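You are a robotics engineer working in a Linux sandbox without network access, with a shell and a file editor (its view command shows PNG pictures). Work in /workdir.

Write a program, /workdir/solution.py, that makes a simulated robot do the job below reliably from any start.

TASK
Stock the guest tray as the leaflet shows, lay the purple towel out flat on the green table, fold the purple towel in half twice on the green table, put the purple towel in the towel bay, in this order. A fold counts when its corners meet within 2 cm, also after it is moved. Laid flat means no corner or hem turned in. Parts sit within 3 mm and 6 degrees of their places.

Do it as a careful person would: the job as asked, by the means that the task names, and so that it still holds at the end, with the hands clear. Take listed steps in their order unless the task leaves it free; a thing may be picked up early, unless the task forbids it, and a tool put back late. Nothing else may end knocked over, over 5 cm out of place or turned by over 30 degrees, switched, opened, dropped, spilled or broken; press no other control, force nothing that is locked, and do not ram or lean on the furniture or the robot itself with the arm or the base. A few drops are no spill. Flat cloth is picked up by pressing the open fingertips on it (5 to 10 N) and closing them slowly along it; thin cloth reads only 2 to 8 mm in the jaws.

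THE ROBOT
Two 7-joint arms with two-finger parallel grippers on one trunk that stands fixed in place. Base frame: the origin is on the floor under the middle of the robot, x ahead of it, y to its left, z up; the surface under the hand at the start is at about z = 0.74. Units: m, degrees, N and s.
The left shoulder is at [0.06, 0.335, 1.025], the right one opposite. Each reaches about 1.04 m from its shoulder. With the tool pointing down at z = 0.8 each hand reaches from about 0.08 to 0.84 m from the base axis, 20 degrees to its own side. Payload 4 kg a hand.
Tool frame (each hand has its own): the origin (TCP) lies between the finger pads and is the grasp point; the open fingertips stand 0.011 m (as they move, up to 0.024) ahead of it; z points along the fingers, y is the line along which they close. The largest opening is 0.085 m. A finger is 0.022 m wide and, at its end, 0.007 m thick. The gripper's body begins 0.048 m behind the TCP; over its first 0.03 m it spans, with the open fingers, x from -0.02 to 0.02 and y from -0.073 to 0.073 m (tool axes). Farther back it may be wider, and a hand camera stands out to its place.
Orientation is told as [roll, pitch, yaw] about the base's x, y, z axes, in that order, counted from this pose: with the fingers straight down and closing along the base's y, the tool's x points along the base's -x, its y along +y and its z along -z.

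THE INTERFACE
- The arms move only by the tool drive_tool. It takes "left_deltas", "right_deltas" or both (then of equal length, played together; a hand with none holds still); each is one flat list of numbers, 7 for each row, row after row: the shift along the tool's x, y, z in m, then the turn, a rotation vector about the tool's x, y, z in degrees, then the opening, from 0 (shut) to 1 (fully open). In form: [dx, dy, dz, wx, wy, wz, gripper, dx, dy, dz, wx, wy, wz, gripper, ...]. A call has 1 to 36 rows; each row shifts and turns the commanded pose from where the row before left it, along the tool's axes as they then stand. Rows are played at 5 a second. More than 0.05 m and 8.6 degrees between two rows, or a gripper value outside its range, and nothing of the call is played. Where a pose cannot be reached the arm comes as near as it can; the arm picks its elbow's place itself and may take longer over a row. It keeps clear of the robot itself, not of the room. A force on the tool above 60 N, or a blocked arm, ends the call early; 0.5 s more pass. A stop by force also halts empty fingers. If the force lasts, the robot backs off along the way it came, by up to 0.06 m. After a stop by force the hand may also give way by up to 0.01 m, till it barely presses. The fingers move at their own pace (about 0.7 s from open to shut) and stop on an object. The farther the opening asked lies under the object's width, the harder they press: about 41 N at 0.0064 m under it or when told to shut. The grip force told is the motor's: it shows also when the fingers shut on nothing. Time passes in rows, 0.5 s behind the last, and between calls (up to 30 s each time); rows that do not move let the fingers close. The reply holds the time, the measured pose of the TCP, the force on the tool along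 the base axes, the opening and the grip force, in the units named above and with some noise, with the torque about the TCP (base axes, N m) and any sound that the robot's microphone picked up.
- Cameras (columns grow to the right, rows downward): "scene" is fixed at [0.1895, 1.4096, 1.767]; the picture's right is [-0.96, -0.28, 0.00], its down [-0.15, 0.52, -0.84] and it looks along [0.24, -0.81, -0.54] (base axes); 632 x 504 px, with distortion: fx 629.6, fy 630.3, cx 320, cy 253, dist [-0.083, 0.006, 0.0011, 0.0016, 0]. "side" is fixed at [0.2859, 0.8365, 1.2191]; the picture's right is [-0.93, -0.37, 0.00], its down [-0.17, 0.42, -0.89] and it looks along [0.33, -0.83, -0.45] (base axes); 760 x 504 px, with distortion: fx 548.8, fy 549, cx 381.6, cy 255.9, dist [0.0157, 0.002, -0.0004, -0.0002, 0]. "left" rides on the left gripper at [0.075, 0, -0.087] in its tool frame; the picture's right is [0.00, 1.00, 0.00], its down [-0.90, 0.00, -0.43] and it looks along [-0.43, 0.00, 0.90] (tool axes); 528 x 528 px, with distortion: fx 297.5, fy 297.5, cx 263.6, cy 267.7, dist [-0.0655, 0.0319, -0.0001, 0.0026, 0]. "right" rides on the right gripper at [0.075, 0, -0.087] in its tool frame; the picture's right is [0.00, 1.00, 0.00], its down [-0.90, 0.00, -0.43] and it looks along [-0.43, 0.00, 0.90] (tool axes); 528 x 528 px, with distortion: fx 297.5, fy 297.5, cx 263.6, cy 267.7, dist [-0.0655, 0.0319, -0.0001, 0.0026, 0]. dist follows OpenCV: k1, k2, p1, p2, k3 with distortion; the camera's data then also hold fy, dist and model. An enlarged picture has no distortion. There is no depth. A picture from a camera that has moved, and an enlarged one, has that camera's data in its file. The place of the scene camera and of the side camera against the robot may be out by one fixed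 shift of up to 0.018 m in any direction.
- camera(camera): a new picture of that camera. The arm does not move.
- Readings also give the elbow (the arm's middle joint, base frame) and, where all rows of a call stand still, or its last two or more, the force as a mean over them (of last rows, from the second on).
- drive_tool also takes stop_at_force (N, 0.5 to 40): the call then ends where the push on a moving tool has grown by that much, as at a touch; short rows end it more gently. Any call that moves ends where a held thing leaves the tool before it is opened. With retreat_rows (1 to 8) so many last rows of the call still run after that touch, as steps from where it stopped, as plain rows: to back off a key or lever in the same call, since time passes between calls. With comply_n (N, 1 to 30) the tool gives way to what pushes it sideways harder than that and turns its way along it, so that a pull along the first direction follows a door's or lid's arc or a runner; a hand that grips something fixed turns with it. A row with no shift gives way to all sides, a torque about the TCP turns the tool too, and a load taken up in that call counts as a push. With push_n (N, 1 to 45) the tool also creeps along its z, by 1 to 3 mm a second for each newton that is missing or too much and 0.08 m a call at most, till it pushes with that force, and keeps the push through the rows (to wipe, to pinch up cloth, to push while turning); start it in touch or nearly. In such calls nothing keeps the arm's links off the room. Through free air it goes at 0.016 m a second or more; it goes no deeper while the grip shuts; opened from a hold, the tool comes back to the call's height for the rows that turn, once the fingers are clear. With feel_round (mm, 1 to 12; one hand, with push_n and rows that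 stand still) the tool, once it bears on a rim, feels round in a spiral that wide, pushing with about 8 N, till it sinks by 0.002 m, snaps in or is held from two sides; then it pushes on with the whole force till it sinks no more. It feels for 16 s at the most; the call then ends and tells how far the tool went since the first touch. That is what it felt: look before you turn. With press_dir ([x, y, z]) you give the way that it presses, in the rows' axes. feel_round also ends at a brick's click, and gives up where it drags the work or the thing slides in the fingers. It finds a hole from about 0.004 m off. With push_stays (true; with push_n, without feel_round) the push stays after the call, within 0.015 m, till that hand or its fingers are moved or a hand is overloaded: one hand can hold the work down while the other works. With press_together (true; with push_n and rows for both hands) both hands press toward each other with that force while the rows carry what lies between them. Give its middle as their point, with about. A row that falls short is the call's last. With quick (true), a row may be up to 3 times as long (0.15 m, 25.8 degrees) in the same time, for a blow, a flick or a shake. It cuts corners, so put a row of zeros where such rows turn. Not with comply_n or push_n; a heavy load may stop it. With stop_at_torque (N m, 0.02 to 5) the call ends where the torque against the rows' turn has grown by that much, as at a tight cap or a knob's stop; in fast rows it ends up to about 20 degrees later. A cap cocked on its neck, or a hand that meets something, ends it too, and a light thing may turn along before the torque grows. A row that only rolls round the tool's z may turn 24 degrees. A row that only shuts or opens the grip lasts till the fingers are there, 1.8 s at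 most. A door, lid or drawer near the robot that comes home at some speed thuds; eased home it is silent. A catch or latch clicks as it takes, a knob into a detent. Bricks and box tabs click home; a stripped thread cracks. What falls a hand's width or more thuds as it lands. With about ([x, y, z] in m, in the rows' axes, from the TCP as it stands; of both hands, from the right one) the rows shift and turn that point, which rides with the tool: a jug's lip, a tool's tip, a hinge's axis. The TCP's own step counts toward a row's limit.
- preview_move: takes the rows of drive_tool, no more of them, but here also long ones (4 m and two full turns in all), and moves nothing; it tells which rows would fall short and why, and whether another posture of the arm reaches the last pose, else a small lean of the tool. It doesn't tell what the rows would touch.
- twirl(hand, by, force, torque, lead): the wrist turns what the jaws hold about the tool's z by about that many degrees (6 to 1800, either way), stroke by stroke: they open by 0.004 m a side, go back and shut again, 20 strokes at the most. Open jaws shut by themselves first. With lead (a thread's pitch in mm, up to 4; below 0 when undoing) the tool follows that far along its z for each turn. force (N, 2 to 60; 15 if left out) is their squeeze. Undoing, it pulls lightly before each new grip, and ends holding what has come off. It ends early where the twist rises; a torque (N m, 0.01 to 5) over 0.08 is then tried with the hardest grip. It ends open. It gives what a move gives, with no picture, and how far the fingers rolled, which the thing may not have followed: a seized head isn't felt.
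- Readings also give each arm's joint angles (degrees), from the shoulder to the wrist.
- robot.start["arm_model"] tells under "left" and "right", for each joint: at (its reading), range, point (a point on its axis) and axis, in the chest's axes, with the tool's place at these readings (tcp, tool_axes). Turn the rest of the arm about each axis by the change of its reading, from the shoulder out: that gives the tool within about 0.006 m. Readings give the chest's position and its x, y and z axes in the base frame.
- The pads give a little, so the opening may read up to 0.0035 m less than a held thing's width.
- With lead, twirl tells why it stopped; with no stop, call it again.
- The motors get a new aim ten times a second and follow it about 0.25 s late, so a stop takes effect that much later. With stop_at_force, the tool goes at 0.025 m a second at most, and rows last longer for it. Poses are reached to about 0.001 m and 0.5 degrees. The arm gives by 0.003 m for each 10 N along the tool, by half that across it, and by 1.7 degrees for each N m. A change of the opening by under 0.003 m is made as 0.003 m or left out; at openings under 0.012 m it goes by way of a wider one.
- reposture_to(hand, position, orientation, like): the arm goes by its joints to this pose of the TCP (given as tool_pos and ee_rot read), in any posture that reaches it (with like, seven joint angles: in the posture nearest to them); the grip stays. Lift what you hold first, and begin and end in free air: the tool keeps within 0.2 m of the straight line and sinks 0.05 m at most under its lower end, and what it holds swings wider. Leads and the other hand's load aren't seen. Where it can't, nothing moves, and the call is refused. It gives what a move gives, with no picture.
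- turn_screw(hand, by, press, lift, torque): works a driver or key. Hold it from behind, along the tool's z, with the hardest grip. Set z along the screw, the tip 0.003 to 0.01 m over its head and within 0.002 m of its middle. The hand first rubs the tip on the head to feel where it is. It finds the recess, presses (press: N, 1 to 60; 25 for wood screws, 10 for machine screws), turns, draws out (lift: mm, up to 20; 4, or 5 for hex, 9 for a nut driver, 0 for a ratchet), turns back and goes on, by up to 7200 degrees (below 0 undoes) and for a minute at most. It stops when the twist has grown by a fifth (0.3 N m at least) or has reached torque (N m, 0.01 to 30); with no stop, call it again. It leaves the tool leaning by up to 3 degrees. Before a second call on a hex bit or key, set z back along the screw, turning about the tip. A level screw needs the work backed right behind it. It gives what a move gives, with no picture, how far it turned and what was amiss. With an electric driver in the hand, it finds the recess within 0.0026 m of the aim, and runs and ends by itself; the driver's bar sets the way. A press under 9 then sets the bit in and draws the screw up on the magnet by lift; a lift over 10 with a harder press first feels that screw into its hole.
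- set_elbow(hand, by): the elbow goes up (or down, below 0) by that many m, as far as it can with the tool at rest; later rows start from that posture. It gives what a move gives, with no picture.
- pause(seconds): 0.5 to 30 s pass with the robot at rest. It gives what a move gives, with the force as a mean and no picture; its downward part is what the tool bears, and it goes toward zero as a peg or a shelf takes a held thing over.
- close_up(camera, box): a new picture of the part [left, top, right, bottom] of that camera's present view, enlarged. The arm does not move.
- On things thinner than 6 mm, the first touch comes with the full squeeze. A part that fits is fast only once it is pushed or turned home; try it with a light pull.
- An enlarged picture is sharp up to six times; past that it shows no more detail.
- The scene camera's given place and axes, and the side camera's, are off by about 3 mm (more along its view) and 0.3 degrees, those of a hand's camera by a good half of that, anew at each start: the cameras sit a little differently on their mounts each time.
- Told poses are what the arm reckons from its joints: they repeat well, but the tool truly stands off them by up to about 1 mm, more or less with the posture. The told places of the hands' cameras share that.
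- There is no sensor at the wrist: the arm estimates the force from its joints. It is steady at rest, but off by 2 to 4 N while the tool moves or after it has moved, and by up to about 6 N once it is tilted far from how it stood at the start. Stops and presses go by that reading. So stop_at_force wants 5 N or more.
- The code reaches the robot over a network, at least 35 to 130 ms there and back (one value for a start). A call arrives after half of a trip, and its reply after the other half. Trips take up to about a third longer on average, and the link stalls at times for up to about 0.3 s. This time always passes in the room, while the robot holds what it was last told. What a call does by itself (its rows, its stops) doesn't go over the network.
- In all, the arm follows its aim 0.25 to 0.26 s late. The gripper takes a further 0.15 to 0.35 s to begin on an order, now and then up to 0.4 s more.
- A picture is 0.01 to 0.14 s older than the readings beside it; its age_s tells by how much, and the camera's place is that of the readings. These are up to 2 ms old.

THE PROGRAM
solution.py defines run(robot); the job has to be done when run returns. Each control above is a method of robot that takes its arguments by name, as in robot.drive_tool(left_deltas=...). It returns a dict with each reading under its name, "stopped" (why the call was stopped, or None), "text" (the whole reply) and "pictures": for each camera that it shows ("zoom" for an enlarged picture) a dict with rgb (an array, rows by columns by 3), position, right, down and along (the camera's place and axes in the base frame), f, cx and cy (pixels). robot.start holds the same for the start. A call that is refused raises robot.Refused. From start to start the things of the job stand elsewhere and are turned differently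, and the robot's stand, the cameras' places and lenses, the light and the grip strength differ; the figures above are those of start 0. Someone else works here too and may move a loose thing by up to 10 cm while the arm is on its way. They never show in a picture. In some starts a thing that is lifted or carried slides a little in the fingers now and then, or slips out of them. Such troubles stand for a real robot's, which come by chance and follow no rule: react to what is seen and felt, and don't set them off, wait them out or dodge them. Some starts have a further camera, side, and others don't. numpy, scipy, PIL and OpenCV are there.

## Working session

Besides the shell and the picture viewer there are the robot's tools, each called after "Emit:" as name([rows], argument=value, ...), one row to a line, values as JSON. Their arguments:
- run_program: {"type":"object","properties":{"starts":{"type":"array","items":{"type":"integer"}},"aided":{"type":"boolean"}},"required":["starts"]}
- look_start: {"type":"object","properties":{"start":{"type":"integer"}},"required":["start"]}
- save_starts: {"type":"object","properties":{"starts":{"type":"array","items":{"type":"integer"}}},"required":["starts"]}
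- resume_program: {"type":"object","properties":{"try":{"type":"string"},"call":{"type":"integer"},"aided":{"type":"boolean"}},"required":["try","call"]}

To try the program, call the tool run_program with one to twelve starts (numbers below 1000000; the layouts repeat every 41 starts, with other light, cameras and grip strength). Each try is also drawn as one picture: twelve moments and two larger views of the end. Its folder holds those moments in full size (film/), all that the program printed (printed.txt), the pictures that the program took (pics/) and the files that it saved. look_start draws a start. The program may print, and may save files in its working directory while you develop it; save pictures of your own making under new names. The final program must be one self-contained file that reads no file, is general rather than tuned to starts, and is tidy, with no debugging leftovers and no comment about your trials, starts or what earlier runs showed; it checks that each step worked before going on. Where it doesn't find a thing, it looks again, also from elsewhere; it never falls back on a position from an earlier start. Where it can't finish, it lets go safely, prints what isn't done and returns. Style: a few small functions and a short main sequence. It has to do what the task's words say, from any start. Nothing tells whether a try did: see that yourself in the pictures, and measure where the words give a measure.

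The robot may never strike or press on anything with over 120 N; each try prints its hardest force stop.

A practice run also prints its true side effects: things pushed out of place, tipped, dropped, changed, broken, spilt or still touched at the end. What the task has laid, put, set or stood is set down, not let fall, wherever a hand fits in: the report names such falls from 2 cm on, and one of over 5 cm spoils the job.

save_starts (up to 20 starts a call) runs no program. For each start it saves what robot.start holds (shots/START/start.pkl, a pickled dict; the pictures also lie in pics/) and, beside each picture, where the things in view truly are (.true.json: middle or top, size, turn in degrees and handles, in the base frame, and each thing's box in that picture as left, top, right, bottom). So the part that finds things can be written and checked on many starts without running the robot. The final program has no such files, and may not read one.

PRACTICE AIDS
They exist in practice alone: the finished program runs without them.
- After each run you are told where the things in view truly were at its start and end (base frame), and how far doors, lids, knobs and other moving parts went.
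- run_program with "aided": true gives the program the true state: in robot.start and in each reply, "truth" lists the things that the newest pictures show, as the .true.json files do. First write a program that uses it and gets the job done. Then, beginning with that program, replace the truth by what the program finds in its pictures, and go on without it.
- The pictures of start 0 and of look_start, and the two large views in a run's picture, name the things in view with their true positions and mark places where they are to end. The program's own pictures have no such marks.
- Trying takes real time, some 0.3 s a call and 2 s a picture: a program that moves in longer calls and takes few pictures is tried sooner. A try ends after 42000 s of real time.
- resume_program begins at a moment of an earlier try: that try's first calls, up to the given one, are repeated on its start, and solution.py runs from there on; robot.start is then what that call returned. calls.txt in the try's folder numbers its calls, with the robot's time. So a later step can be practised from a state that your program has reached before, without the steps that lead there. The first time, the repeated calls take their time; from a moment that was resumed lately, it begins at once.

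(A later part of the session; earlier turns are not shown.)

```bash
cd /workdir && ls && wc -l src/*.py && cat dev/f1.py && ls runs | tail -20
```

```text
build.sh
dev
final_044.py
final_056.py
final_072.py
pics
runs
shots
solution.py
src
src_034
src_035
src_036
src_037
src_040
src_041
src_042
src_044
src_050
src_052
src_056
src_062
src_067
src_071
src_072
start0
view
   108 src/a_geometry.py
   158 src/b_motion.py
   112 src/c_shapes.py
   350 src/d_vision.py
   235 src/e_scene.py
   259 src/f_planning.py
   352 src/g_parts.py
   430 src/h_towel.py
    69 src/y_dev.py
    29 src/y_trial.py
     6 src/y_var.py
    66 src/z_main.py
  2174 total
from tx import *
rows=[]
for run in sys.argv[1:]:
  for d in sorted(glob.glob(f'/workdir/runs/{run}_start*')):
    try: T,ev=events(d); src=open(d+'/solution.py').read()
    except Exception: continue
    t=[i for i,e in enumerate(ev) if e[0]=='turned']
    if len(t)<1: continue
    i=t[0]; look=[e for e in ev[:i] if e[0]=='look'][-1]; pin=ev[i-1]; after=ev[i+1]
    sk=eval(re.search(r'SKEWS = (\(.*?\))',src).group(1))[0]*1000
    m=np.array(eval(re.search(r'look (\[\[.*?\]\])',look[2]).group(1)),float); q0=look[1][:,:2]; q1=after[1][:,:2]
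    r=(m[2]-m[1])/np.linalg.norm(m[2]-m[1]); n=np.array([r[1],-r[0]]); F=np.array([n,r]).T
    e=(m-q0)@F; mv=(q1-q0)@F; AB=(q1[0]-q1[1])@F; DC=(q1[3]-q1[2])@F
    w=re.findall(r"'(?:left|right)', ([0-9.]+)",pin[2]); L=np.linalg.norm(q0-np.roll(q0,-1,0),axis=1)
    tu=(ev[i][1][0,:2]-m[1])@F; pz=(pin[1][0,:2]-q0[0])@F; shear=((q0[0]-q0[1])@F)[1]
    draws=sum(x[0]=='laid' for x in ev[:i])
    row=dict(inset=AB[1]-sk+16,over=AB[0],eA=e[0,1],eB=e[1,1],eBn=e[1,0],eAn=e[0,0],mB=mv[1,1],mBn=mv[1,0],w=float(w[0])*1000,shear=shear,Lfar=L[3],Lleft=L[0],Lnear=L[1],yaw=np.degrees(np.arctan2(r[0],-r[1])),draws=draws,pinA=pz[1],pinAn=pz[0],tuA=tu[1]-sk+16,tuAn=tu[0],DC=DC[1],DCn=DC[0],x=m[1,0],y=m[1,1])
    rows.append(row)
    if len(rows)==1: print(' '*10,' '.join('%5s'%k for k in row))
    print(d.split('/')[-1].replace('start','').ljust(10),' '.join('%5.0f'%v if k!='w' else '%5.1f'%v for k,v in row.items()))
K=list(rows[0]); M=np.array([[r[k] for k in K] for r in rows]); C=np.corrcoef(M.T)
for name,v in (('mean',M.mean(0)),('sd',M.std(0)),('c inset',C[0]),('c over',C[1])): print(name.ljust(10),' '.join('%5.1f'%x if name[0]!='c' else '%5.2f'%x for x in v))
071_start21
071_start30
071_start36
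071_start5
071_start9
072_start1025
072_start1039
072_start1067
072_start1109
072_start1116
072_start1123
072_start1130
072_start1228
072_start1242
072_start1256
072_start1270
072_start1277
073_start1130
074_start1130
075_start1130
```

```bash
cd /workdir && cat src/h_towel.py
```

```text
# ---------------------------------------------------------------- the towel

SIDE, LAYER = 0.317, 0.006
BITE = 0.05  # how far the jaws are open when they come down on an edge
OUTSIDE = 0.004  # how far outside an edge the outer finger comes down
FLAP = 0.045  # how far a pinched edge unrolls when it is let go
SKEWS = (0.016, 0.001)  # how far the left and the right corner are led to the right in the first fold
EXTRA_LEANS = sorted((max(along, -2 * along) + 3 * abs(across), along, across)
                     for along in range(-30, 41, 5) for across in range(-18, 19, 6))
# The last stations of the fingertips that lay the folded towel down: ahead, aside, height, and the hand's lean.
# Leaning back over the towel lifts the lowest corners, so that they fall with the others; the pull aside smooths it.
STRAIGHT = [(-0.03, 0, 0.045, 10), (0, 0, 0.025, 10)]
SMOOTHING = [(-0.055, 0.018, 0.045, 10), (-0.005, 0.018, 0.025, -25), (0, -0.005, 0.025, -25)]
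ALL_LAYERS = 0.0116  # the least that the jaws read when they have a sure hold on four layers
PACKET_BITES = (0.064, 0.07, 0.078)
SWERVE = 3  # how far the folded towel turns to the right when it is drawn by a hold beside its middle
PACKET = Shape([prism(175, 100, 0, 0, 120)], [], None, 180)  # the folded towel, hanging from the jaws


@dataclass
class Outline:
    """The towel from above. Its corners run far left, near left, near right, far right."""
    corners: np.ndarray
    area: float
    rim: np.ndarray

    @property
    def middle(self):
        return self.corners.mean(0)

    @property
    def lengths(self):
        return np.linalg.norm(self.corners - np.roll(self.corners, -1, axis=0), axis=1)

    def ends(self, side):
        return self.corners[side % 4], self.corners[(side + 1) % 4]

    def outward(self, side):
        first, last = self.ends(side)
        return np.cross(unit(last - first), Z)

    def edge(self, point, outward):
        """How far out the towel reaches on a finger's breadth, along the line through a point."""
        near = self.rim[abs((self.rim - point) @ np.cross(Z, outward)) < 0.011]
        return point + outward * ((near - point) @ outward).max()

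    def shown_in(self, view, height):
        """Whether the towel still ends here, as far as the view tells."""
        inward = 0.012 * unit(self.middle - self.rim)
        inside, outside = self.rim + Z * height + inward, self.rim + Z * height - inward
        purple = view.coloured(TOWEL_COLOUR)
        seen = view.sees(inside) & view.sees(outside)
        agree = (sample(purple, view.project(inside)) - sample(purple, view.project(outside)))[seen]
        note('shown', len(agree), round(float(agree.mean()), 2))  #dev
        return agree.sum() >= 0.6 * len(agree)

    def measures(self, depth, width, tolerance):
        """Whether it is a full rectangle of this size."""
        diagonals = np.linalg.norm(self.corners[:2] - self.corners[2:], axis=1)
        return (abs(self.lengths - (depth, width, depth, width)).max() < tolerance and np.ptp(diagonals) < 2 * tolerance
                and abs(self.area - depth * width) < tolerance * (depth + width))


LEFT, NEAR, RIGHT, FAR = range(4)


@dataclass
class Pinch:
    """One hand's hold on an edge of the towel: the outer finger comes down beside it, the inner one on it."""
    hand: Hand
    edge: np.ndarray
    outward: np.ndarray
    sense: int  # on which side the hand's camera is
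    width: float
    layers: int = 1

    def tool(self, tips, outward=None, tilt=0):
        """The pose with the shut fingertips at this point."""
        outward = self.outward if outward is None else outward
        return backed(tool_pose(tips, heading(outward) + 90 * self.sense, np.cross(Z, outward) * tilt), tip_ahead(0))

    @property
    def flap(self):
        """How much of the towel comes into the jaws."""
        return self.width - OUTSIDE

    def closing(self, width):
        """The pose at this opening with the inner finger on its spot and the outer one low over the table."""
        tilt = np.radians(5 * self.layers)
        tilt = min(tilt, 0.003 * self.layers / max(width, 0.001))
        inner = self.edge - self.outward * self.flap + Z * (0.0035 * self.layers)
        middle = inner + (self.outward * np.cos(tilt) - Z * np.sin(tilt)) * width / 2
        return backed(self.tool(middle, tilt=np.degrees(tilt)), tip_ahead(width) - tip_ahead(0))

    @property
    def start(self):
        return self.closing(self.width)


def sharpened(corner, neighbours, rim):
    """Where the two edges meet that run from a rounded corner toward its neighbours."""
    normals, offsets = [], []
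    for neighbour in neighbours:
        along = unit(neighbour - corner)
        ahead, aside = (rim - corner) @ along, (rim - corner) @ (-along[1], along[0])
        near = rim[(0.008 < ahead) & (ahead < 0.045) & (abs(aside) < 0.007)]
        if len(near) < 10:
            return corner
        normals.append(np.linalg.svd(near - near.mean(0))[2][1])
        offsets.append(normals[-1] @ near.mean(0))
    meeting = np.linalg.lstsq(normals, offsets, rcond=None)[0]
    return meeting if distance(meeting, corner) < 0.008 else corner


def trace(scene, views, height):
    """The outline, in these views, of the towel with its edges at this height."""
    steps = np.arange(-0.3, 0.3, 0.001)
    points = GRID[scene.towel].mean(0) + steps[:, None, None] * X + steps[:, None] * Y + height * Z
    patch = largest(overhead(views, [view.coloured(TOWEL_COLOUR) for view in views], points) > 0.6)
    if patch.sum() < 5000:
        raise Trouble('the towel is not to be seen')
    patch = ndimage.binary_fill_holes(patch)
    rim = points[ndimage.binary_dilation(patch) & ~patch][:, :2]
    hull = cv2.approxPolyDP(cv2.convexHull(np.float32(rim)), 0.001, True)[:, 0]
    rough = np.array(max(itertools.combinations(hull, 4), key=lambda four: cv2.contourArea(np.array(four))), float)
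    rough = np.roll(rough, -rough.sum(1).argmax(), axis=0)
    corners = [sharpened(rough[i], rough[[i - 1, i - 3]], rim) for i in range(4)]
    return Outline(np.insert(corners, 2, TABLE, axis=1), patch.sum() * 1e-6, np.insert(rim, 2, TABLE, axis=1))


def look_at_towel(scene, layers):
    """Look down on the towel with both cameras."""
    for _ in range(2):
        if not scene.towel.any():
            raise Trouble('the towel is not to be seen')
        middle = GRID[scene.towel].mean(0)
        for hand in scene.arms.hands:
            over = tool_pose(flat(middle) + (0, 0.145 * hand.side, 1.06), 90 * hand.side)
            travel(scene, hand, within_reach(hand, over), JAWS)
        scene.arms.play()
        views = [scene.look(hand) for hand in scene.arms.hands]
        scene.map_table(views)
        if scene.towel.any() and distance(GRID[scene.towel].mean(0), middle) < 0.06:
            break
    outline = trace(scene, views, LAYER * layers)
    tnote('look', outline, views)  #dev
    return outline


def together(goals, stride=0.02):
    """Queue straight moves that the hands begin and end together."""
    rows = max(len(hand.path(hand.aim, hand.yaw, goal, stride)[0]) for hand, goal in goals.items())
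    for hand, goal in goals.items():
        hand.go(goal, rows=rows)


def take(scene, pinches, outline=None):
    """Press the open fingertips down, and draw the outer finger in while the inner one holds still."""
    for pinch in pinches:
        travel(scene, pinch.hand, backed(pinch.start, 0.06), pinch.width)
    scene.arms.play()
    for pinch in pinches:
        pinch.hand.arrive()
    if outline and not outline.shown_in(scene.look(pinch.hand), LAYER * pinch.layers):
        raise Trouble('the towel is no longer where it was')
    together({pinch.hand: moved(pinch.start, 0.002 * Z) for pinch in pinches})
    scene.arms.play()
    for pinch in pinches:
        widths = pinch.width * np.clip(np.arange(13, -4, -1) / 11, 0, 1)
        offset = pinch.hand.aim @ inverse(pinch.start)
        for leading, width in zip(widths[1:], widths):
            pinch.hand.step(offset @ pinch.closing((leading + width) / 2), width)
    scene.arms.play(push_n=7)
    tnote('pinched', [(p.hand.name, p.hand.reading('width'), 'G%.1f' % p.hand.reading('grip_force'), p.hand.reading('force'), np.round(p.hand.aim[:3, 3], 4), round((p.edge - place(p.hand.aim, 0.024 * Z)) @ p.outward, 4), p.hand.reading('joint angles')) for p in pinches])  #dev
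    for pinch in pinches:
        if not min(0.0026 * pinch.layers, 0.008) < pinch.hand.reading('width') < 0.012 + 0.003 * pinch.layers:
            raise Trouble('the fingers missed the towel')


def let_go(scene, hands, *strokes):
    """Open the jaws in strokes, each a shift of the hands and an opening, and rise."""
    for hand in hands:
        for shift, width in strokes:
            start, opening = hand.aim, max(hand.opening, hand.reading('width'))
            for part in (1 / 4, 2 / 4, 3 / 4, 1, 1):
                hand.step(within_reach(hand, moved(start, shift * part)), opening + (width - opening) * part)
        for rise, stride in ((0.03, 0.01), (0.05, 0.025)):
            hand.go(within_reach(hand, moved(hand.aim, rise * Z)), stride=stride)
    scene.arms.play()
    tnote('let go')  #dev


def unroll(scene, hands, onward):
    """Let go of an edge that has been turned over: it is curled up in the jaws, and has to unroll onward."""
    let_go(scene, hands, (-0.018 * onward, 0.043), (0.045 * onward + 0.004 * Z, 0.06))


def hem_pinches(scene, outline, side, insets, width):
    """Both hands' holds on the near or far hem, so far from its left and right end."""
    ends = sorted(outline.ends(side), key=lambda corner: -corner[1])
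    along, outward = unit(ends[0] - ends[1]), outline.outward(side)
    facing = int(np.sign(outward[0]))
    return [Pinch(hand, outline.edge(end - along * inset * hand.side, outward), outward, hand.side * facing, width)
            for hand, end, inset in zip(scene.arms.hands, ends, insets)]


def flat_spot(scene):
    """The pose of the square of table where the spread towel has most room and both hands reach it."""
    free = scene.table
    for thing in (scene.tray, scene.board, scene.leaflet):
        free = free & ~thing.covers(GRID)
    room = np.minimum(ndimage.distance_transform_edt(free) * CELL, 0.035)
    room += 0.1 * np.minimum(ndimage.distance_transform_edt(~scene.tray.covers(GRID)) * CELL, 0.1)
    middles, best = GRID[::2, ::2].reshape(-1, 3), (-np.inf, None)
    square = np.array([turn(Z, yaw) @ (0.5, at, 0) for yaw in range(0, 360, 90) for at in np.arange(-0.5, 0.5, 0.1)]) * SIDE
    for yaw in range(-20, 21, 5):
        worth = on_grid(room, middles[:, None] + square @ turn(Z, yaw).T).min(1) - 1e-4 * abs(yaw) - 0.02 * middles[:, 0]
        for hand in scene.arms.hands:
            far, near = (np.linalg.norm(flat(middles + turn(Z, yaw) @ (ahead, 0.13 * hand.side, 0) - hand.shoulder), axis=1)
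                         for ahead in (0.14, -0.12))
            worth -= np.maximum(far - 0.7, 0) + np.maximum(0.29 - near, 0)
        best = max(best, (worth.max(), pose(middles[worth.argmax()], turn(Z, yaw))), key=by_score)
    note('flat spot', round(best[0], 4), show(best[1]))  #dev
    return best[1]


def draw_out(scene, outline, side, lift):
    """Take the near or far hem with both hands and draw the towel out over the table, if need be after lifting it clear."""
    spot, insets = flat_spot(scene), (0.02, 0.02) if lift else (0.06, 0.016)
    pinches = hem_pinches(scene, outline, side, insets, BITE if lift else 0.047)
    take(scene, pinches)
    span = min(distance(pinches[0].edge, pinches[1].edge) + 0.01, SIDE - sum(insets) - 0.004)
    outward, hanging = spot[:3, 0] * (1 if side == FAR else -1), SIDE - BITE

    def carry(onward, height, stride):
        middle = spot[:3, 3] + outward * (onward - SIDE / 2) + spot[:3, 1] * (insets[1] - insets[0]) / 2 + Z * height
        lean = -90 * max(height - 0.03, 0) * np.sign(outward[0])
        tools = [pinch.tool(middle + spot[:3, 1] * pinch.hand.side * span / 2, outward, lean) for pinch in pinches]
        together({pinch.hand: within_reach(pinch.hand, tool) for pinch, tool in zip(pinches, tools)}, stride)

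    together({pinch.hand: moved(pinch.hand.aim, 0.02 * Z) for pinch in pinches}, 0.01)
    if lift:
        carry(SIDE / 2 + (outline.middle - spot[:3, 3]) @ outward, hanging + 0.03, 0.025)
        carry(-0.015, hanging + 0.03, 0.025)
        carry(-0.015, hanging + 0.01, 0.025)
        carry(hanging - 0.025, 0.03, 0.02)
    carry(hanging, 0.03, 0.012)
    carry(hanging, 0.015, 0.012)
    scene.arms.play()
    tnote('laid')  #dev
    let_go(scene, scene.arms.hands, (0 * Z, 0.05))


def lay_flat(scene):
    """Draw the towel out till it lies flat, and tell its outline. A pleat left at one hem falls out when the other is taken."""
    for attempt, side in enumerate((NEAR, NEAR, FAR, NEAR, FAR, None)):
        outline = look_at_towel(scene, 1)
        if outline.measures(SIDE, SIDE, 0.018):
            return outline
        if side:
            draw_out(scene, outline, side, lift=attempt > 0)
    raise Trouble('the towel does not lie flat')


def turn_over(scene, pinches, targets, height):
    """Carry the pinched edge in an arc, till the fingertips stand over the targets at this height."""
    starts = [place(pinch.hand.aim, tip_ahead(0) * Z) for pinch in pinches]
    for angle in np.linspace(0, np.pi, 17)[1:]:
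        part, rise = (1 - np.cos(angle)) / 2, Z * (0.105 * np.sin(angle) + height)
        together({pinch.hand: pinch.tool(start + ((target - start) * part + rise) * angle / np.pi)
                  for pinch, start, target in zip(pinches, starts, targets)}, 0.04)
    scene.arms.play()
    tnote('turned')  #dev


def fold_toward(scene):
    """The first fold, once the towel lies flat: both hands lay the far hem on the near one.

    The upper layer goes a little to the right, since it gains on the lower one in the second fold.
    """
    outline = lay_flat(scene)
    scene.hem = outline.ends(NEAR)
    pinches = hem_pinches(scene, outline, FAR, (0.016, 0.016), BITE)
    take(scene, pinches, outline)
    onward = outline.outward(NEAR)
    right = np.cross(Z, onward)
    targets = [corner - onward * FLAP + right * (0.016 * hand.side + skew)
               for hand, corner, skew in zip(scene.arms.hands, outline.ends(NEAR), SKEWS)]
    turn_over(scene, pinches, targets, 0.022)
    unroll(scene, scene.arms.hands, onward)


def ease(obstacles, pinch, tools):
    """How well a hand gets to these poses: clear of everything, and well within its reach."""
    points = hand_points(round(1000 * pinch.width))
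    gap = min(min(obstacles.gaps(place(tool, points))[1:], default=1) for tool in tools)
    _, spans, _, _, windings = zip(*map(pinch.hand.posture, tools))
    strain = 0.1 * max(max(spans) - 0.66, 0) + 1e-4 * max(np.abs(windings).max() - 120, 0)
    return min(gap, 0.02) - strain - sum(not pinch.hand.reaches(tool) for tool in tools)


def near_corners(outline, hem):
    """Where the near corners of the folded strip lie, going by its outline and by where the lower hem lay before."""
    if max(np.linalg.norm(outline.rim - corner, axis=1).min() for corner in hem) > 0.018:
        hem = outline.ends(NEAR)
    leftward = unit(hem[0] - hem[1])
    onward = np.cross(Z, leftward)
    for corner, outward in zip(hem, (leftward, -leftward)):
        overhang = (outline.edge(corner - 0.025 * outward, onward) - corner) @ onward
        yield outline.edge(corner - 0.022 * onward, outward) + onward * (0.022 + min(overhang, overhang / 2))


def fold_across(scene):
    """The second fold: one hand lays the left end on the right one, so that the near corners meet."""
    outline = look_at_towel(scene, 2)
    if not outline.measures(SIDE / 2, SIDE, 0.04):
        raise Trouble('the towel is not folded in half')
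    left, right = near_corners(outline, scene.hem)
    outward = unit(left - right)
    onward = np.cross(Z, outward)
    edge = outline.edge(left - onward * 0.067, outward)
    target = edge - outward * ((2 * edge - left - right) @ outward - FLAP + 0.005) - onward * 0.002
    options = [Pinch(hand, edge, outward, sense, BITE, 2) for hand in scene.arms.hands for sense in (1, -1)]
    obstacles = Obstacles(scene)
    pinch = max(options, key=lambda option: ease(obstacles, option, [option.start, option.tool(target + 0.03 * Z)]))
    note('AIM', mm([left, right, edge, target]), pinch.hand.name, pinch.sense)  #dev
    park(scene, pinch.hand.other)
    take(scene, [pinch], outline)
    turn_over(scene, [pinch], [target], 0.034)
    unroll(scene, [pinch.hand], -outward)


def laying(pinch, outline, tips, outward, ending):
    """The poses that lay the hanging towel down till the fingertips are over a point, and what their leans cost."""
    hanging = (pinch.edge - outline.edge(pinch.edge, -pinch.outward)) @ pinch.outward - pinch.flap
    ahead, aside, *_ = ending[0]
    stations = [(ahead + 0.03 - hanging, aside, hanging + clearance, 10) for clearance in (0.05, 0.02)] + ending
    sideways, yaw, way, cost = np.cross(Z, outward), heading(outward) + 90 * pinch.sense, [], 0
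    for ahead, aside, height, lean in stations:
        at = tips + outward * ahead + sideways * aside + Z * height
        for awkwardness, along, across in EXTRA_LEANS:
            tool = backed(tool_pose(at, yaw, (lean + along) * sideways + across * outward), tip_ahead(0))
            if pinch.hand.reaches(tool):
                break
        way.append(tool)
        cost += (5 if lean < 0 else 1) * awkwardness
    return way, cost


def plan_stowing(scene, outline, bite):
    """The best hold on the folded towel's open end, the way it then points in the bay, and the poses that lay it there."""
    hand, obstacles = scene.arms.right, Obstacles(scene)
    outward = unit(np.mean(outline.ends(RIGHT), axis=0) - np.mean(outline.ends(LEFT), axis=0))
    edge = outline.edge(outline.middle + 0.024 * outline.outward(NEAR), outward)
    options = []
    for sense, quarter in itertools.product((1, -1), range(4)):
        pinch = Pinch(hand, edge, outward, sense, bite, 4)
        tips = (edge - outward * (pinch.flap - 0.002) - outline.middle) @ turn(Z, heading(outward))
        laid = scene.bay @ pose(rotation=turn(Z, 90 * quarter + SWERVE))
        way, leaning = laying(pinch, outline, place(laid, tips), laid[:3, 0], SMOOTHING)
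        turning = abs(hand.unwound(way[0]) - hand.unwound(pinch.start))
        options.append((ease(obstacles, pinch, [pinch.start, *way]) - 2e-5 * turning - 5e-5 * leaning, pinch, laid[:3, 0], way))
    note('stow options', [round(float(o[0]), 4) for o in options], [np.int32(yaw_and_lean(t)[1] @ pose(rotation=turn(Z, heading(max(options, key=by_score)[2])))[:3, :2]).tolist() for t in max(options, key=by_score)[3]])  #dev
    return max(options, key=by_score)[1:]


def lies_in_bay(scene):
    """Look down on the bay, find the tray again, and tell whether the towel lies within the bay's walls."""
    hand, middle = scene.arms.right, scene.bay[:3, 3]
    travel(scene, hand, within_reach(hand, tool_pose(middle + 0.28 * Z, heading(middle - hand.shoulder))), JAWS).arrive()
    view = scene.look(hand)
    sight_tray(scene, view, BAY)
    if sample(view.coloured(TOWEL_COLOUR), view.project(place(scene.bay, loop(150, 150, 40, 15)))).mean() < 0.3:
        return False
    scene.map_table([view])
    outline = trace(scene, [view], 0.03)
    tnote('stowed', outline, [view])  #dev
    note('in bay', mm(place(inverse(scene.bay), outline.rim).min(0)), mm(place(inverse(scene.bay), outline.rim).max(0)))  #dev
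    if abs(place(inverse(scene.bay), outline.rim)).max() > 0.11:
        raise Trouble('the towel lies over the wall of the bay')
    return True


def let_packet_go(scene, pinch, outward):
    """Open the jaws with the inner finger at rest, so that the layers unroll without being drawn along."""
    let_go(scene, [pinch.hand], (outward * (pinch.width - pinch.hand.reading('width')) / 2 + 0.005 * Z, pinch.flap))


def lift_packet(scene, hand):
    """Pick the folded towel up, with a deeper bite if the lowest layer is barely held. Tells how to lay it down."""
    for bite in PACKET_BITES:
        if bite < VAR.get('bite', 0): continue  #dev
        outline = look_at_towel(scene, 4)
        if not outline.measures(SIDE / 2, SIDE / 2, 0.035):
            raise Trouble('the towel is not folded in half twice')
        pinch, onward, way = plan_stowing(scene, outline, bite)
        *rising, lowest = laying(pinch, outline, pinch.edge - pinch.outward * pinch.flap, pinch.outward, STRAIGHT)[0]
        park(scene, hand.other)
        take(scene, [pinch], outline)
        hand.go(lowest, stride=0.018)
        if hand.reading('width') > ALL_LAYERS or bite == PACKET_BITES[-1]:
            break
        let_packet_go(scene, pinch, pinch.outward)
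    for tool in rising[::-1]:
        hand.go(tool, stride=0.018)
    hand.play()
    tnote('lifted')  #dev
    hand.load, hand.held, scene.towel = Thing('towel', PACKET), np.eye(4), np.zeros_like(scene.towel)
    return pinch, onward, way


def stow(scene):
    """Take the folded towel by its open end, which keeps the layers together, and lay it into the bay spine first."""
    hand = scene.arms.right
    if VAR.get('plan'): trial(scene)  #dev
    if lies_in_bay(scene):
        return
    pinch, onward, way = lift_packet(scene, hand)
    travel(scene, hand, way[0]).play()
    tnote('over')  #dev
    for tool in way[1:]:
        hand.go(tool, stride=0.015)
    hand.play()
    tnote('in', (hand.reading('width'), hand.reading('grip_force'), hand.reading('force')))  #dev
    hand.load = None
    let_packet_go(scene, pinch, onward)
    note('bay', show(scene.bay), 'outward', np.round(onward, 2))  #dev
    if not lies_in_bay(scene):
        raise Trouble('the towel has not reached the bay')
```

```bash
cd /workdir/dev && cat tx.py ih.py un.py && cat ../src/y_dev.py && cat ../src/z_main.py && python3 f1.py 067 068 069 070 071 | tail -75
```

```text
# towel experiments, one line a try. Offsets in mm (toward near edge, toward open end) from corner C
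import sys,re,glob,numpy as np
def events(d):
    T=open(d+'/log.txt').read(); L=T.split('\n'); ev=[]
    for a,b in zip(L,L[1:]):
        m=re.search(r'\[(\d+) .*TOWEL (\w+)',a)
        if m and 'true' in b: ev.append((m.group(2),np.array(eval(re.search(r'true (\[\[.*\]\])',b).group(1)),float),a,int(m.group(1))))
    return T,ev
def rel(q,o,ref=None): return (q[:,:2]-(q[2,:2] if ref is None else ref))@np.array([[o[1],-o[0]],o]).T
def worst(q):
    D=np.linalg.norm(q[:,None]-q[None],axis=-1); return max(D[0,1],D[2,3],D[0,3],D[1,2]),D.max()
s=lambda q,k=(0,1,3):' '.join('%3d,%3d'%tuple(np.round(q[i])) for i in k)
def one(d):
    T,ev=events(d); r=dict(name=d.split('/')[-1].replace('_start','_'),var=(re.findall(r'VAR (.*)',T) or [''])[0].replace("'",'').replace(': ','=').replace('0.0','.0'),draws=sum(e[0]=='laid' for e in ev),trouble=len(re.findall('Trouble:',T)))
    m=re.findall(r'AIM (\[\[.*\]\]) (\w)\w* (\S+)',T); t=[i for i,e in enumerate(ev) if e[0]=='turned']
    if m and len(t)>1:
        p=np.array(eval(m[-1][0]),float)[:,:2]; o=(p[1]-p[0])/np.linalg.norm(p[1]-p[0]); i=t[-1]; c0=ev[i-2][1]
        r.update(hand=m[-1][1]+m[-1][2],strip=np.vstack([rel(c0,o,c0[1,:2])[:1],rel(c0,o)[3:]]),w=re.findall(r"', ([0-9.]+)",ev[i-1][2])[0])
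        mid=(p[2]+p[3]+o*45)/2; r['aim']=rel(np.array([c0[1,:2]-2*o*((c0[1,:2]-mid)@o)+(p[3]-p[2])-o*((p[3]-p[2])@o)]),o,c0[2,:2])[0]
        r['fold']=rel(ev[i+1][1],o); r['z']=ev[i+1][1][:,2]-740
    m=re.findall(r'outward \[(.*)\]',T); st=[e for e in ev if e[0]=='stowed']
    if m and st: r['bay']=rel(st[-1][1],np.array(list(map(float,m[-1].split())))[:2]); r['zb']=st[-1][1][:,2]-745
    return r
def load(runs): return [one(d) for run in runs for d in sorted(glob.glob(f'/workdir/runs/{run}_start*'))]
if __name__=='__main__':
    for r in load(sys.argv[1:]):
        print(r['name'].ljust(7),'d%d T%d'%(r['draws'],r['trouble']),end=' ')
        if 'fold' in r: print(r['hand'].ljust(3),'AB,DC',s(r['strip'],(0,1)),'| aim',s([r['aim']],(0,)),'| ABD',s(r['fold']),'zB%3d'%r['z'][1],'[%2d %2d]'%worst(r['fold']),end=' ')
        if 'bay' in r: print('| bay',s(r['bay']),'zB%3d'%r['zb'][1],'[%2d %2d]'%worst(r['bay']),end=' ')
        print(r['var'])
# in-hand views of boxes: overlay of the kept pose
import sys,pickle; sys.path.insert(0,'/workdir')
import solution as S, numpy as np, cv2
def load(f):
    w=pickle.load(open(f,'rb')); v=S.View.__new__(S.View); v.rgb=np.float32(w['rgb'])/200; v.position=w['position']; v.matrix=w['matrix']; v.free=np.unpackbits(w['free'])[:528*528].reshape(528,528); return w,v
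def draw(v,items,box=None,k=2):
    im=cv2.resize(np.uint8(np.clip(v.rgb*220,0,255)),None,fx=k,fy=k,interpolation=cv2.INTER_CUBIC)
    for shape,frame,col in items:
        p,n,r=S.outline(shape,frame,v)
        for q,s in zip(v.project(p),v.sees(p)):
            if s: cv2.circle(im,(int((q[0]+.5)*k),int((q[1]+.5)*k)),1,col,-1)
    if box: im=im[box[1]*k:box[3]*k,box[0]*k:box[2]*k]
    return im[...,::-1]
if __name__=='__main__':
    ims=[]
    for f in sys.argv[1:]:
        w,v=load(f); fr=w['items'][0][1]
        ims+= [draw(v,[],(150,0,380,528)),draw(v,[(S.BOX,fr,(255,0,0))],(150,0,380,528))]
    cv2.imwrite('/workdir/view/a.png',np.hstack(ims))
import numpy as np
R={1025:(20,[0.616,-0.471],[[0.572,-0.573,0.757],[0.577,-0.568,0.766],[0.579,-0.569,0.748],[0.582,-0.572,0.753]]),
1067:(103,[0.706,-0.48],[[0.639,-0.562,0.759],[0.638,-0.556,0.765],[0.644,-0.564,0.748],[0.645,-0.574,0.753]]),
1109:(-97,[0.449,-0.487],[[0.368,-0.563,0.757],[0.373,-0.561,0.765],[0.372,-0.559,0.748],[0.375,-0.566,0.753]]),
1277:(-89,[0.492,-0.447],[[0.417,-0.525,0.759],[0.44,-0.526,0.771],[0.42,-0.529,0.748],[0.42,-0.53,0.754]]),
1116:(-48,[0.611,-0.603],[[0.601,-0.715,0.758],[0.586,-0.709,0.769],[0.6,-0.702,0.748],[0.602,-0.71,0.753]]),
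1242:(-46,[0.616,-0.624],[[0.503,-0.622,0.757],[0.511,-0.622,0.767],[0.513,-0.615,0.748],[0.507,-0.621,0.752]]),
1039:(-7,[0.647,-0.492],[[0.562,-0.558,0.758],[0.566,-0.554,0.765],[0.563,-0.557,0.748],[0.565,-0.563,0.753]]),
1123:(77,[0.626,-0.323],[[0.532,-0.383,0.758],[0.535,-0.382,0.765],[0.544,-0.38,0.748],[0.537,-0.388,0.753]]),
1130:(-34,[0.561,-0.412],[[0.449,-0.427,0.756],[0.462,-0.405,0.768],[0.454,-0.414,0.748],[0.454,-0.413,0.754]]),
1256:(-32,[0.46,-0.594],[[0.353,-0.629,0.757],[0.36,-0.624,0.771],[0.362,-0.621,0.748],[0.354,-0.627,0.752]]),
1228:(89,[0.695,-0.367],[[0.618,-0.442,0.759],[0.618,-0.441,0.765],[0.621,-0.438,0.748],[0.619,-0.447,0.753]]),
1270:(105,[0.803,-0.425],[[0.744,-0.518,0.757],[0.74,-0.516,0.763],[0.748,-0.513,0.748],[0.756,-0.52,0.752]])}
def show(R):
  for s,(yaw,m,q) in R.items():
    q=np.array(q)*1000; d=q[:,:2].mean(0)-np.array(m)*1000; a=np.degrees(np.arctan2(d[1],d[0]))+45
    a2=yaw+90*round((a-yaw)/90); o=np.array([np.cos(np.radians(a2)),np.sin(np.radians(a2))])
    r=(q[:,:2]-q[2,:2])@np.array([[o[1],-o[0]],o]).T; D=np.linalg.norm(r[:,None]-r[None],axis=-1)
    print(s,'ABD',' '.join('%3d,%3d'%tuple(np.round(r[i])) for i in (0,1,3)),'zB',int(q[1,2]-745),'[%2d %2d]'%(max(D[0,1],D[2,3],D[0,3],D[1,2]),D.max()),'out',a2,round(a-a2))
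if __name__=='__main__': show(R)
import time, pickle, traceback  #dev
DEV = {'n': 0, 't0': time.time(), 'scene': None, 'last': {}}  #dev
def show(T):  #dev
    return '%s yaw %.1f tilt %.1f' % (np.round(T[:3, 3] * 1000, 1), heading(T[:3, 0]), angle_between(T[:3, 2], Z))  #dev
def note(*a):  #dev
    s = DEV['scene']  #dev
    if s: print('[%d %.0f %.0f]' % (DEV['n'], s.arms.latest['clock'], time.time() - DEV['t0']), *a, file=open('log.txt', 'a'), flush=True)  #dev
def watch(scene):  #dev
    DEV['rng'] = np.random.default_rng(int(abs(sum(scene.arms.latest['left_tool_pos'])) * 1e4)); DEV['scene'] = scene; call = scene.arms.call  #dev
    choose(scene)  #dev
    def spy(control, **k):  #dev
        DEV['n'] += 1; r = call(control, **k)  #dev
        if control == 'camera': DEV['shot'] = r['pictures'][k['camera']]  #dev
        for t in r.get('truth') or []:  #dev
            if 'centre' in t:  #dev
                old = DEV['last'].setdefault(t['name'], []); held = [h.load.name for h in scene.arms.hands if h.load]  #dev
                if old and min(distance(o, t['centre']) for o in old) > 0.01 and not held and DEV['n'] > 3 and 'towel' not in t['name']: note('TRUTH moved', t['name'], t['centre'], t.get('yaw'), t.get('tilt'))  #dev
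                old.append(t['centre'])  #dev
                if 'lid' in t['name'] and t.get('tilt', 0) > 100: DEV['flipped'] = True  #dev
        DEV['truth'] = r.get('truth') or DEV.get('truth'); DEV['all'] = (DEV.get('all', []) + [(DEV['n'], r.get('truth'))] * (control == 'camera'))[-6:]  #dev
        return r  #dev
    scene.arms.call = spy  #dev
def truly(scene, part, frame):  #dev
    m = place(frame, part.shape.middle); ts = [t for t in DEV.get('truth') or [] if 'centre' in t and 'size' in t and abs(t['size'][0] - part.shape.size[0]) < 0.0016 and abs(t['size'][2] - part.shape.size[2]) < 0.002]  #dev
    if not ts: return ''  #dev
    t = min(ts, key=lambda t: distance(m, t['centre'])); return 'TRUE err %s yaw %s tilt %s z %s' % (np.round((m - t['centre']) * 1000, 1), t['yaw'], t['tilt'], t['centre'][2])  #dev
def keep(view, name, items):  #dev
    s = DEV['scene']  #dev
    pickle.dump(dict(truth=DEV.get('truth'), widths={h.name: h.reading('width') for h in s.arms.hands}, rgb=np.uint8(np.clip(view.rgb * 200, 0, 255)), position=view.position, matrix=view.matrix, free=np.packbits(view.free), items=[([k for k, v in globals().items() if v is a][0], b) for a, b in items], held={h.name: h.held for h in s.arms.hands}, tools={h.name: h.measured() for h in s.arms.hands}), open('v%03d_%s.pkl' % (DEV['n'], name.replace(' ', '')), 'wb'))  #dev
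def rel(F, E, axes):  #dev
    return '%s r%s' % (np.round((F[:3, 3] - E[:3, 3]) @ axes * 1000, 1), np.round(rotvec(F[:3, :3] @ E[:3, :3].T) @ axes, 1))  #dev
def dump(scene):  #dev
    pickle.dump(dict(all=DEV.get('all'), latest={k: v for k, v in scene.arms.latest.items() if k != 'pictures'}, things=[(t.name, t.frame, t.lost, getattr(t, 'seated', None)) for t in [scene.tray, scene.board, scene.leaflet, *scene.parts]], holders=[t.frame for t in scene.holders], maps=[np.packbits(m > 0) for m in (scene.table, scene.bare, scene.towel)], mounts={h.name: m for h, m in scene.mounts.items()}, balances={h.name: m for h, m in scene.balances.items()}), open('s%03d.pkl' % DEV['n'], 'wb'))  #dev
def tnote(tag, what=None, views=None):  #dev
    s = DEV['scene']  #dev
    if not s: return  #dev
    if DEV['film'] and not views and (DEV['film'] is True or tag in DEV['film']):  #dev
        p = s.arms.robot.start['pictures']; cam = 'side' if 'side' in p else 'scene'; p = p[cam]  #dev
        low = min(s.arms.hands, key=lambda h: h.aim[2, 3]).aim[:3, 3]; c = np.array([p['right'], p['down'], p['along']]) @ (low - (0, 0, 0.04) - p['position'])  #dev
        u, v, h = p['f'] * c[0] / c[2] + p['cx'], p['f'] * c[1] / c[2] + p['cy'], p['f'] * 0.15 / c[2]; H, W = p['rgb'].shape[:2]  #dev
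        with suppress(Trouble): cv2.imwrite('t%03d_%s.jpg' % (DEV['n'], tag.replace(' ', '')), cv2.resize(s.arms.call('close_up', camera=cam, box=[int(max(0, u - 1.3 * h)), int(max(0, v - h)), int(min(W, u + 1.3 * h)), int(min(H, v + h))])['pictures']['zoom']['rgb'][..., 2::-1], (416, 320), interpolation=cv2.INTER_AREA))  #dev
    if not views and tag in DEV.get('own', ()):  #dev
        h = min(s.arms.hands, key=lambda h: h.aim[2, 3]); cv2.imwrite('t%03d_%s.jpg' % (DEV['n'], tag.replace(' ', '')), s.arms.call('camera', camera=h.name)['pictures'][h.name]['rgb'][:440, :, 2::-1])  #dev
    t = [t for t in DEV.get('truth') or [] if t['name'] == 'purple towel' and 'own_corners' in t]  #dev
    note('TOWEL', tag, *([np.int32(np.round(what.corners[:, :2] * 1000)).tolist(), np.int32(what.lengths * 1000), round(what.area, 4)] if views else [what or '']))  #dev
    if t: note('   true', np.int32(np.round(np.array(t[0]['own_corners']) * 1000)).tolist(), t[0]['lies_open'], t[0]['top_z'])  #dev
    if views: pickle.dump(dict(true=t and t[0]['own_corners'], towel=GRID[s.towel].mean(0), views=[(np.uint8(np.clip(v.rgb * 200, 0, 255)), v.position, v.matrix, np.packbits(v.free)) for v in views]), open('w%03d.pkl' % DEV['n'], 'wb'))  #dev
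    if views:  #dev
        c = what.middle; g = c + np.arange(0.2, -0.2, -0.001)[:, None, None] * X + np.arange(0.2, -0.2, -0.001)[:, None] * Y + 0.01 * Z  #dev
        im = np.uint8(np.clip(overhead(views, [v.rgb * v.free[..., None] for v in views], g[..., None, :].repeat(1, 2)[:, :, 0]) if 0 else sum(sample(v.rgb * v.free[..., None], v.project(g)) for v in views) / np.maximum(sum(v.sees(g) * 1.0 for v in views), 1)[..., None], 0, 1) * 255).copy()  #dev
        px = lambda q: (int(200 - (q[1] - c[1]) * 1000), int(200 - (q[0] - c[0]) * 1000))  #dev
        for q in what.corners: cv2.circle(im, px(q), 3, (255, 255, 0), 1)  #dev
        for q in (t[0]['own_corners'] if t else []): cv2.circle(im, px(q), 2, (255, 0, 0), -1)  #dev
        cv2.imwrite('t%03d_%s.jpg' % (DEV['n'], tag), im[..., ::-1])  #dev
def fault(part):  #dev
    if part.shape in (DISH, LID) and DEV['rng'].random() < DEV['faults'] and not DEV.get(part.name): DEV[part.name] = 1; note('INJECT fault', part.name); return True  #dev
def inject(arms, options):  #dev
    for hand in arms.hands:  #dev
        if DEV.get('fresh') and isinstance(hand.load, Part) and hand.rows:  #dev
            DEV['fresh'] = False; k = int(DEV['rng'].integers(5, 15)); n = DEV.setdefault('slips ' + hand.load.name, [0])  #dev
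            if DEV.get('flip') and hand.load.shape is LID and n[0] < 4 and not DEV.get('flipped') and len(hand.rows) > k + 1 and DEV['rng'].random() < 0.7:  #dev
                n[0] += 1; k = int(DEV['rng'].integers(4, len(hand.rows) - 1)); g = hand.rows[k][6]; rows = hand.rows[:k] + [[0, 0, -0.02, 0, 0, 0, g]] * 2 + [[0, 0, 0, 0, 8.5, 0, g]] * 9 + [[0, 0, 0, 0, 0, 0, 0.9]] * 4 + [[0, 0, 0, 0, -8.5, 0, 0.9]] * 9; hand.opening = 0.9 * JAWS  #dev
                for i in range(0, len(rows), 36): arms.call('drive_tool', **{hand.name + '_deltas': [float(v) for r in rows[i:i + 36] for v in r]})  #dev
                hand.resume(); note('INJECT flip', hand.name, 'row', k, show(hand.aim @ hand.held)); raise Trouble('injected slip')  #dev
            if DEV['rng'].random() < DEV['slips'] and len(hand.rows) > k + 1 and n[0] < 2:  #dev
                n[0] += 1; rows = hand.rows[:k] + [r[:6] + [min(1, r[6] + 0.15)] for r in hand.rows[k:k + 2]]; hand.opening = rows[-1][6] * JAWS  #dev
                arms.call('drive_tool', **{hand.name + '_deltas': [float(v) for r in rows for v in r]}); hand.resume()  #dev
                note('INJECT slip', hand.load.name, 'row', k, show(hand.aim @ hand.held)); raise Trouble('injected slip')  #dev
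def mm(a): return np.int32(np.round(np.array(a) * 1000)).tolist()  #dev


# ---------------------------------------------------------------- the job

def free_hand(scene, hand):
    """Set down whatever the hand holds, and draw the open jaws back."""
    with suppress(Trouble):
        hand.resume()
        hand.arrive()
    for _ in range(2):
        if hand.holds() and isinstance(hand.load, Part):
            with suppress(Trouble):
                put_aside(scene, hand)
                hand.play()
    if hand.holds():
        hand.shift(Z * (TABLE - hand.aim[2, 3]), stride=0.004).play(stop_at_force=6)
    if hand.load:
        hand.load.frame, hand.load.lost, hand.load.fell_at = None, True, hand.aim[:3, 3]
        hand.load = None
    if hand.aim[2, 3] < 1:
        hand.grip(max(hand.reading('width') + PUT_ROOM, 0.025))
        hand.go(within_reach(hand, backed(hand.aim, 0.05)), stride=0.02).play()


def free_hands(scene):
    for hand in scene.arms.hands:
        with suppress(Trouble):
            free_hand(scene, hand)


def persist(scene, attempts, step, *arguments):
    """Do a step; after trouble, free the hands, look at everything afresh and try again."""
    for attempt in range(attempts):
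        try:
            if attempt:
                free_hands(scene)
                scene.survey(scene.tour())
                dump(scene)  #dev
            return step(scene, *arguments)
        except (Trouble, ValueError) as trouble:
            note('Trouble:', repr(trouble) if isinstance(trouble, Trouble) else traceback.format_exc())  #dev
            print(f'Trouble: {trouble}')
    raise Trouble('too many attempts')


def run(robot):
    scene = Scene(Arms(robot))
    watch(scene)  #dev
    steps = [(f'seat the {part.name}', 12, stock, part) for part in scene.parts]
    steps += [('lay the towel flat and fold it', 4, fold_toward), ('fold the towel again', 4, fold_across),
              ('put the towel in the bay', 4, stow)]
    if DEV['only']: steps = [step for step in steps if any(word in step[0] for word in DEV['only'])]  #dev
    steps = [(step[0], min(step[1], DEV['attempts']), *step[2:]) for step in steps]  #dev
    try:
        scene.settle_in()
        dump(scene)  #dev
        while steps:
            persist(scene, *steps[0][1:])
            steps.pop(0)
    except (Trouble, ValueError) as trouble:
        print(f'Stopped ({trouble}). Not done: ' + '; '.join(step[0] for step in steps))
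    free_hands(scene)
    for hand in scene.arms.hands:
        with suppress(Trouble):
            park(scene, hand)
    note('end')  #dev
           inset  over    eA    eB   eBn   eAn    mB   mBn     w shear  Lfar Lleft Lnear   yaw draws  pinA pinAn   tuA  tuAn    DC   DCn     x     y
067_399        7    -2    -0    -6     0    -2    -2     0   4.3   -15   317   312   308    -1     2     2    43    15   -43    -5    -3   411   105
067_413        9     2     0    -3     0     0    -1    -1   4.4    -3   315   314   312    -1     2     2    43    14   -43    -3     1   305    48
067_425       11     4    -1    -3     1    -1    -2    -2   4.5     1   314   315   315    -0     2    -1    41    15   -43    -2     1   399    73
067_430       14     2    -0     2    -1    -1    -2     0   4.5   -13   316   311   310    -2     2     1    43    16   -42    -3     0   358    81
067_438       15    -8     1     0     0     0    -2    -2   5.9    15   306   314   310     0     1     2    42    15   -43     1     2   313   136
067_441       13     1    -1    -1     1    -1    -4    -0   4.4     9   307   312   306     3     1     1    43    15   -44     3    -1   396   229
067_445       11    -4     1     0    -1    -1    -3    -3   4.3   -10   317   317   311     0     2     2    43    13   -45     0    -2   398    76
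069_0         10     3     2    -3    -0     0    -2    -0   4.4    11   308   311   307     3     1     2    42    16   -42     3     0   349   203
069_14        16     2     0     2    -1    -2    -5    -4   6.3   -15   297   312   306     2     1    -0    41    17   -44     2    -1   415   174
069_2         13    -5    -1    -0    -4    -2    -1     3   4.6   -20   317   307   311    -3     2     3    43    16   -43    -3    -2   318    43
069_21        12    -3    -1    -2    -1    -3    -3    -0   4.3     7   310   310   307     3     1     3    42    15   -45     3    -4   399   182
069_32        11     2    -2    -5    -1    -1    -3    -4   4.3    -7   315   315   313    -1     2     1    43    19   -44     1    -3   305   207
069_38        10     1    -2    -3     0     1    -0    -1   4.3    -3   317   314   312    -1     2     2    44    18   -43    -5     6   305   134
069_5         16     3    -2    -2     1     1    -4    -0   4.4     9   307   312   306     2     1     0    43    17   -43     2     3   348    95
070_495       10     1    -0    -2    -2    -1    -3    -3   4.4    -6   316   317   312    -2     2     2    43    14   -44    -4     1   309    45
070_499       14     4     1     0     0    -0    -2    -2   4.4    11   307   316   311    -0     1     3    43    17   -44    -1     2   411    72
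070_502       15     4     2    -1     2     0    -4     0   4.1     9   309   311   307    13     1     1    42    13   -43     1     1   388   -11
070_505       17     1    -2     0     0    -0    -3    -2   4.0    -1   313   314   310     4     1     1    43    18   -44    -3     2   345   123
070_507       10     2    -0    -3    -1    -1    -2    -3   4.7    -5   316   314   313    -1     2     1    42    15   -42    -4     5   403    75
070_512       13    -0    -1    -2     0     0    -3    -3   4.4    -8   317   315   312    -0     2     0    43    15   -44    -4    -2   351    87
070_516       16    -0    -0     1    -1    -1    -3    -1   6.4   -15   318   313   310    -1     2     3    42    15   -43    -1    -6   443   162
070_520       12    -1     1    -2     2     0    -3     1   4.5     6   308   307   305     1     1     1    42    15   -44     4     0   304   131
070_522       17     4     0     3    -1     0    -3    -2   4.4    -8   316   315   312    -0     2     0    43    14   -44    -1    -1   400    96
070_525       13     0     0    -2    -0    -1    -2    -1   5.3    -5   316   315   312     4     2     1    41    15   -43    -5     2   395    32
070_527       13    -2    -1     0     0    -2     0     0   6.0   -10   317   314   313    -0     2     1    41    14   -44    -4    -3   400    72
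070_528       12     2     0    -2     1     0    -2    -1   4.4    10   306   316   310    -0     1     0    43    15   -44     1     3   410    67
mean        12.7   0.4  -0.2  -1.3  -0.2  -0.7  -2.5  -1.2   4.7  -2.1 312.4 313.3 310.1   0.8   1.6   1.3  42.5  15.4 -43.6  -1.1   0.1 368.4 105.3
sd           2.5   2.9   1.1   2.0   1.2   1.0   1.2   1.6   0.7   9.8   5.2   2.6   2.6   3.0   0.5   1.0   0.8   1.5   0.8   2.8   2.7  43.0  58.5
c inset     1.00  0.07 -0.08  0.79  0.01  0.17 -0.43 -0.06  0.35  0.08 -0.32 -0.07 -0.22  0.31 -0.37 -0.20 -0.14  0.12 -0.11  0.25 -0.08  0.22  0.05
c over      0.07  1.00 -0.00 -0.05  0.33  0.42 -0.22 -0.22 -0.33  0.16 -0.12  0.18  0.07  0.24 -0.06 -0.46  0.07  0.17  0.16  0.03  0.32  0.17 -0.08
```

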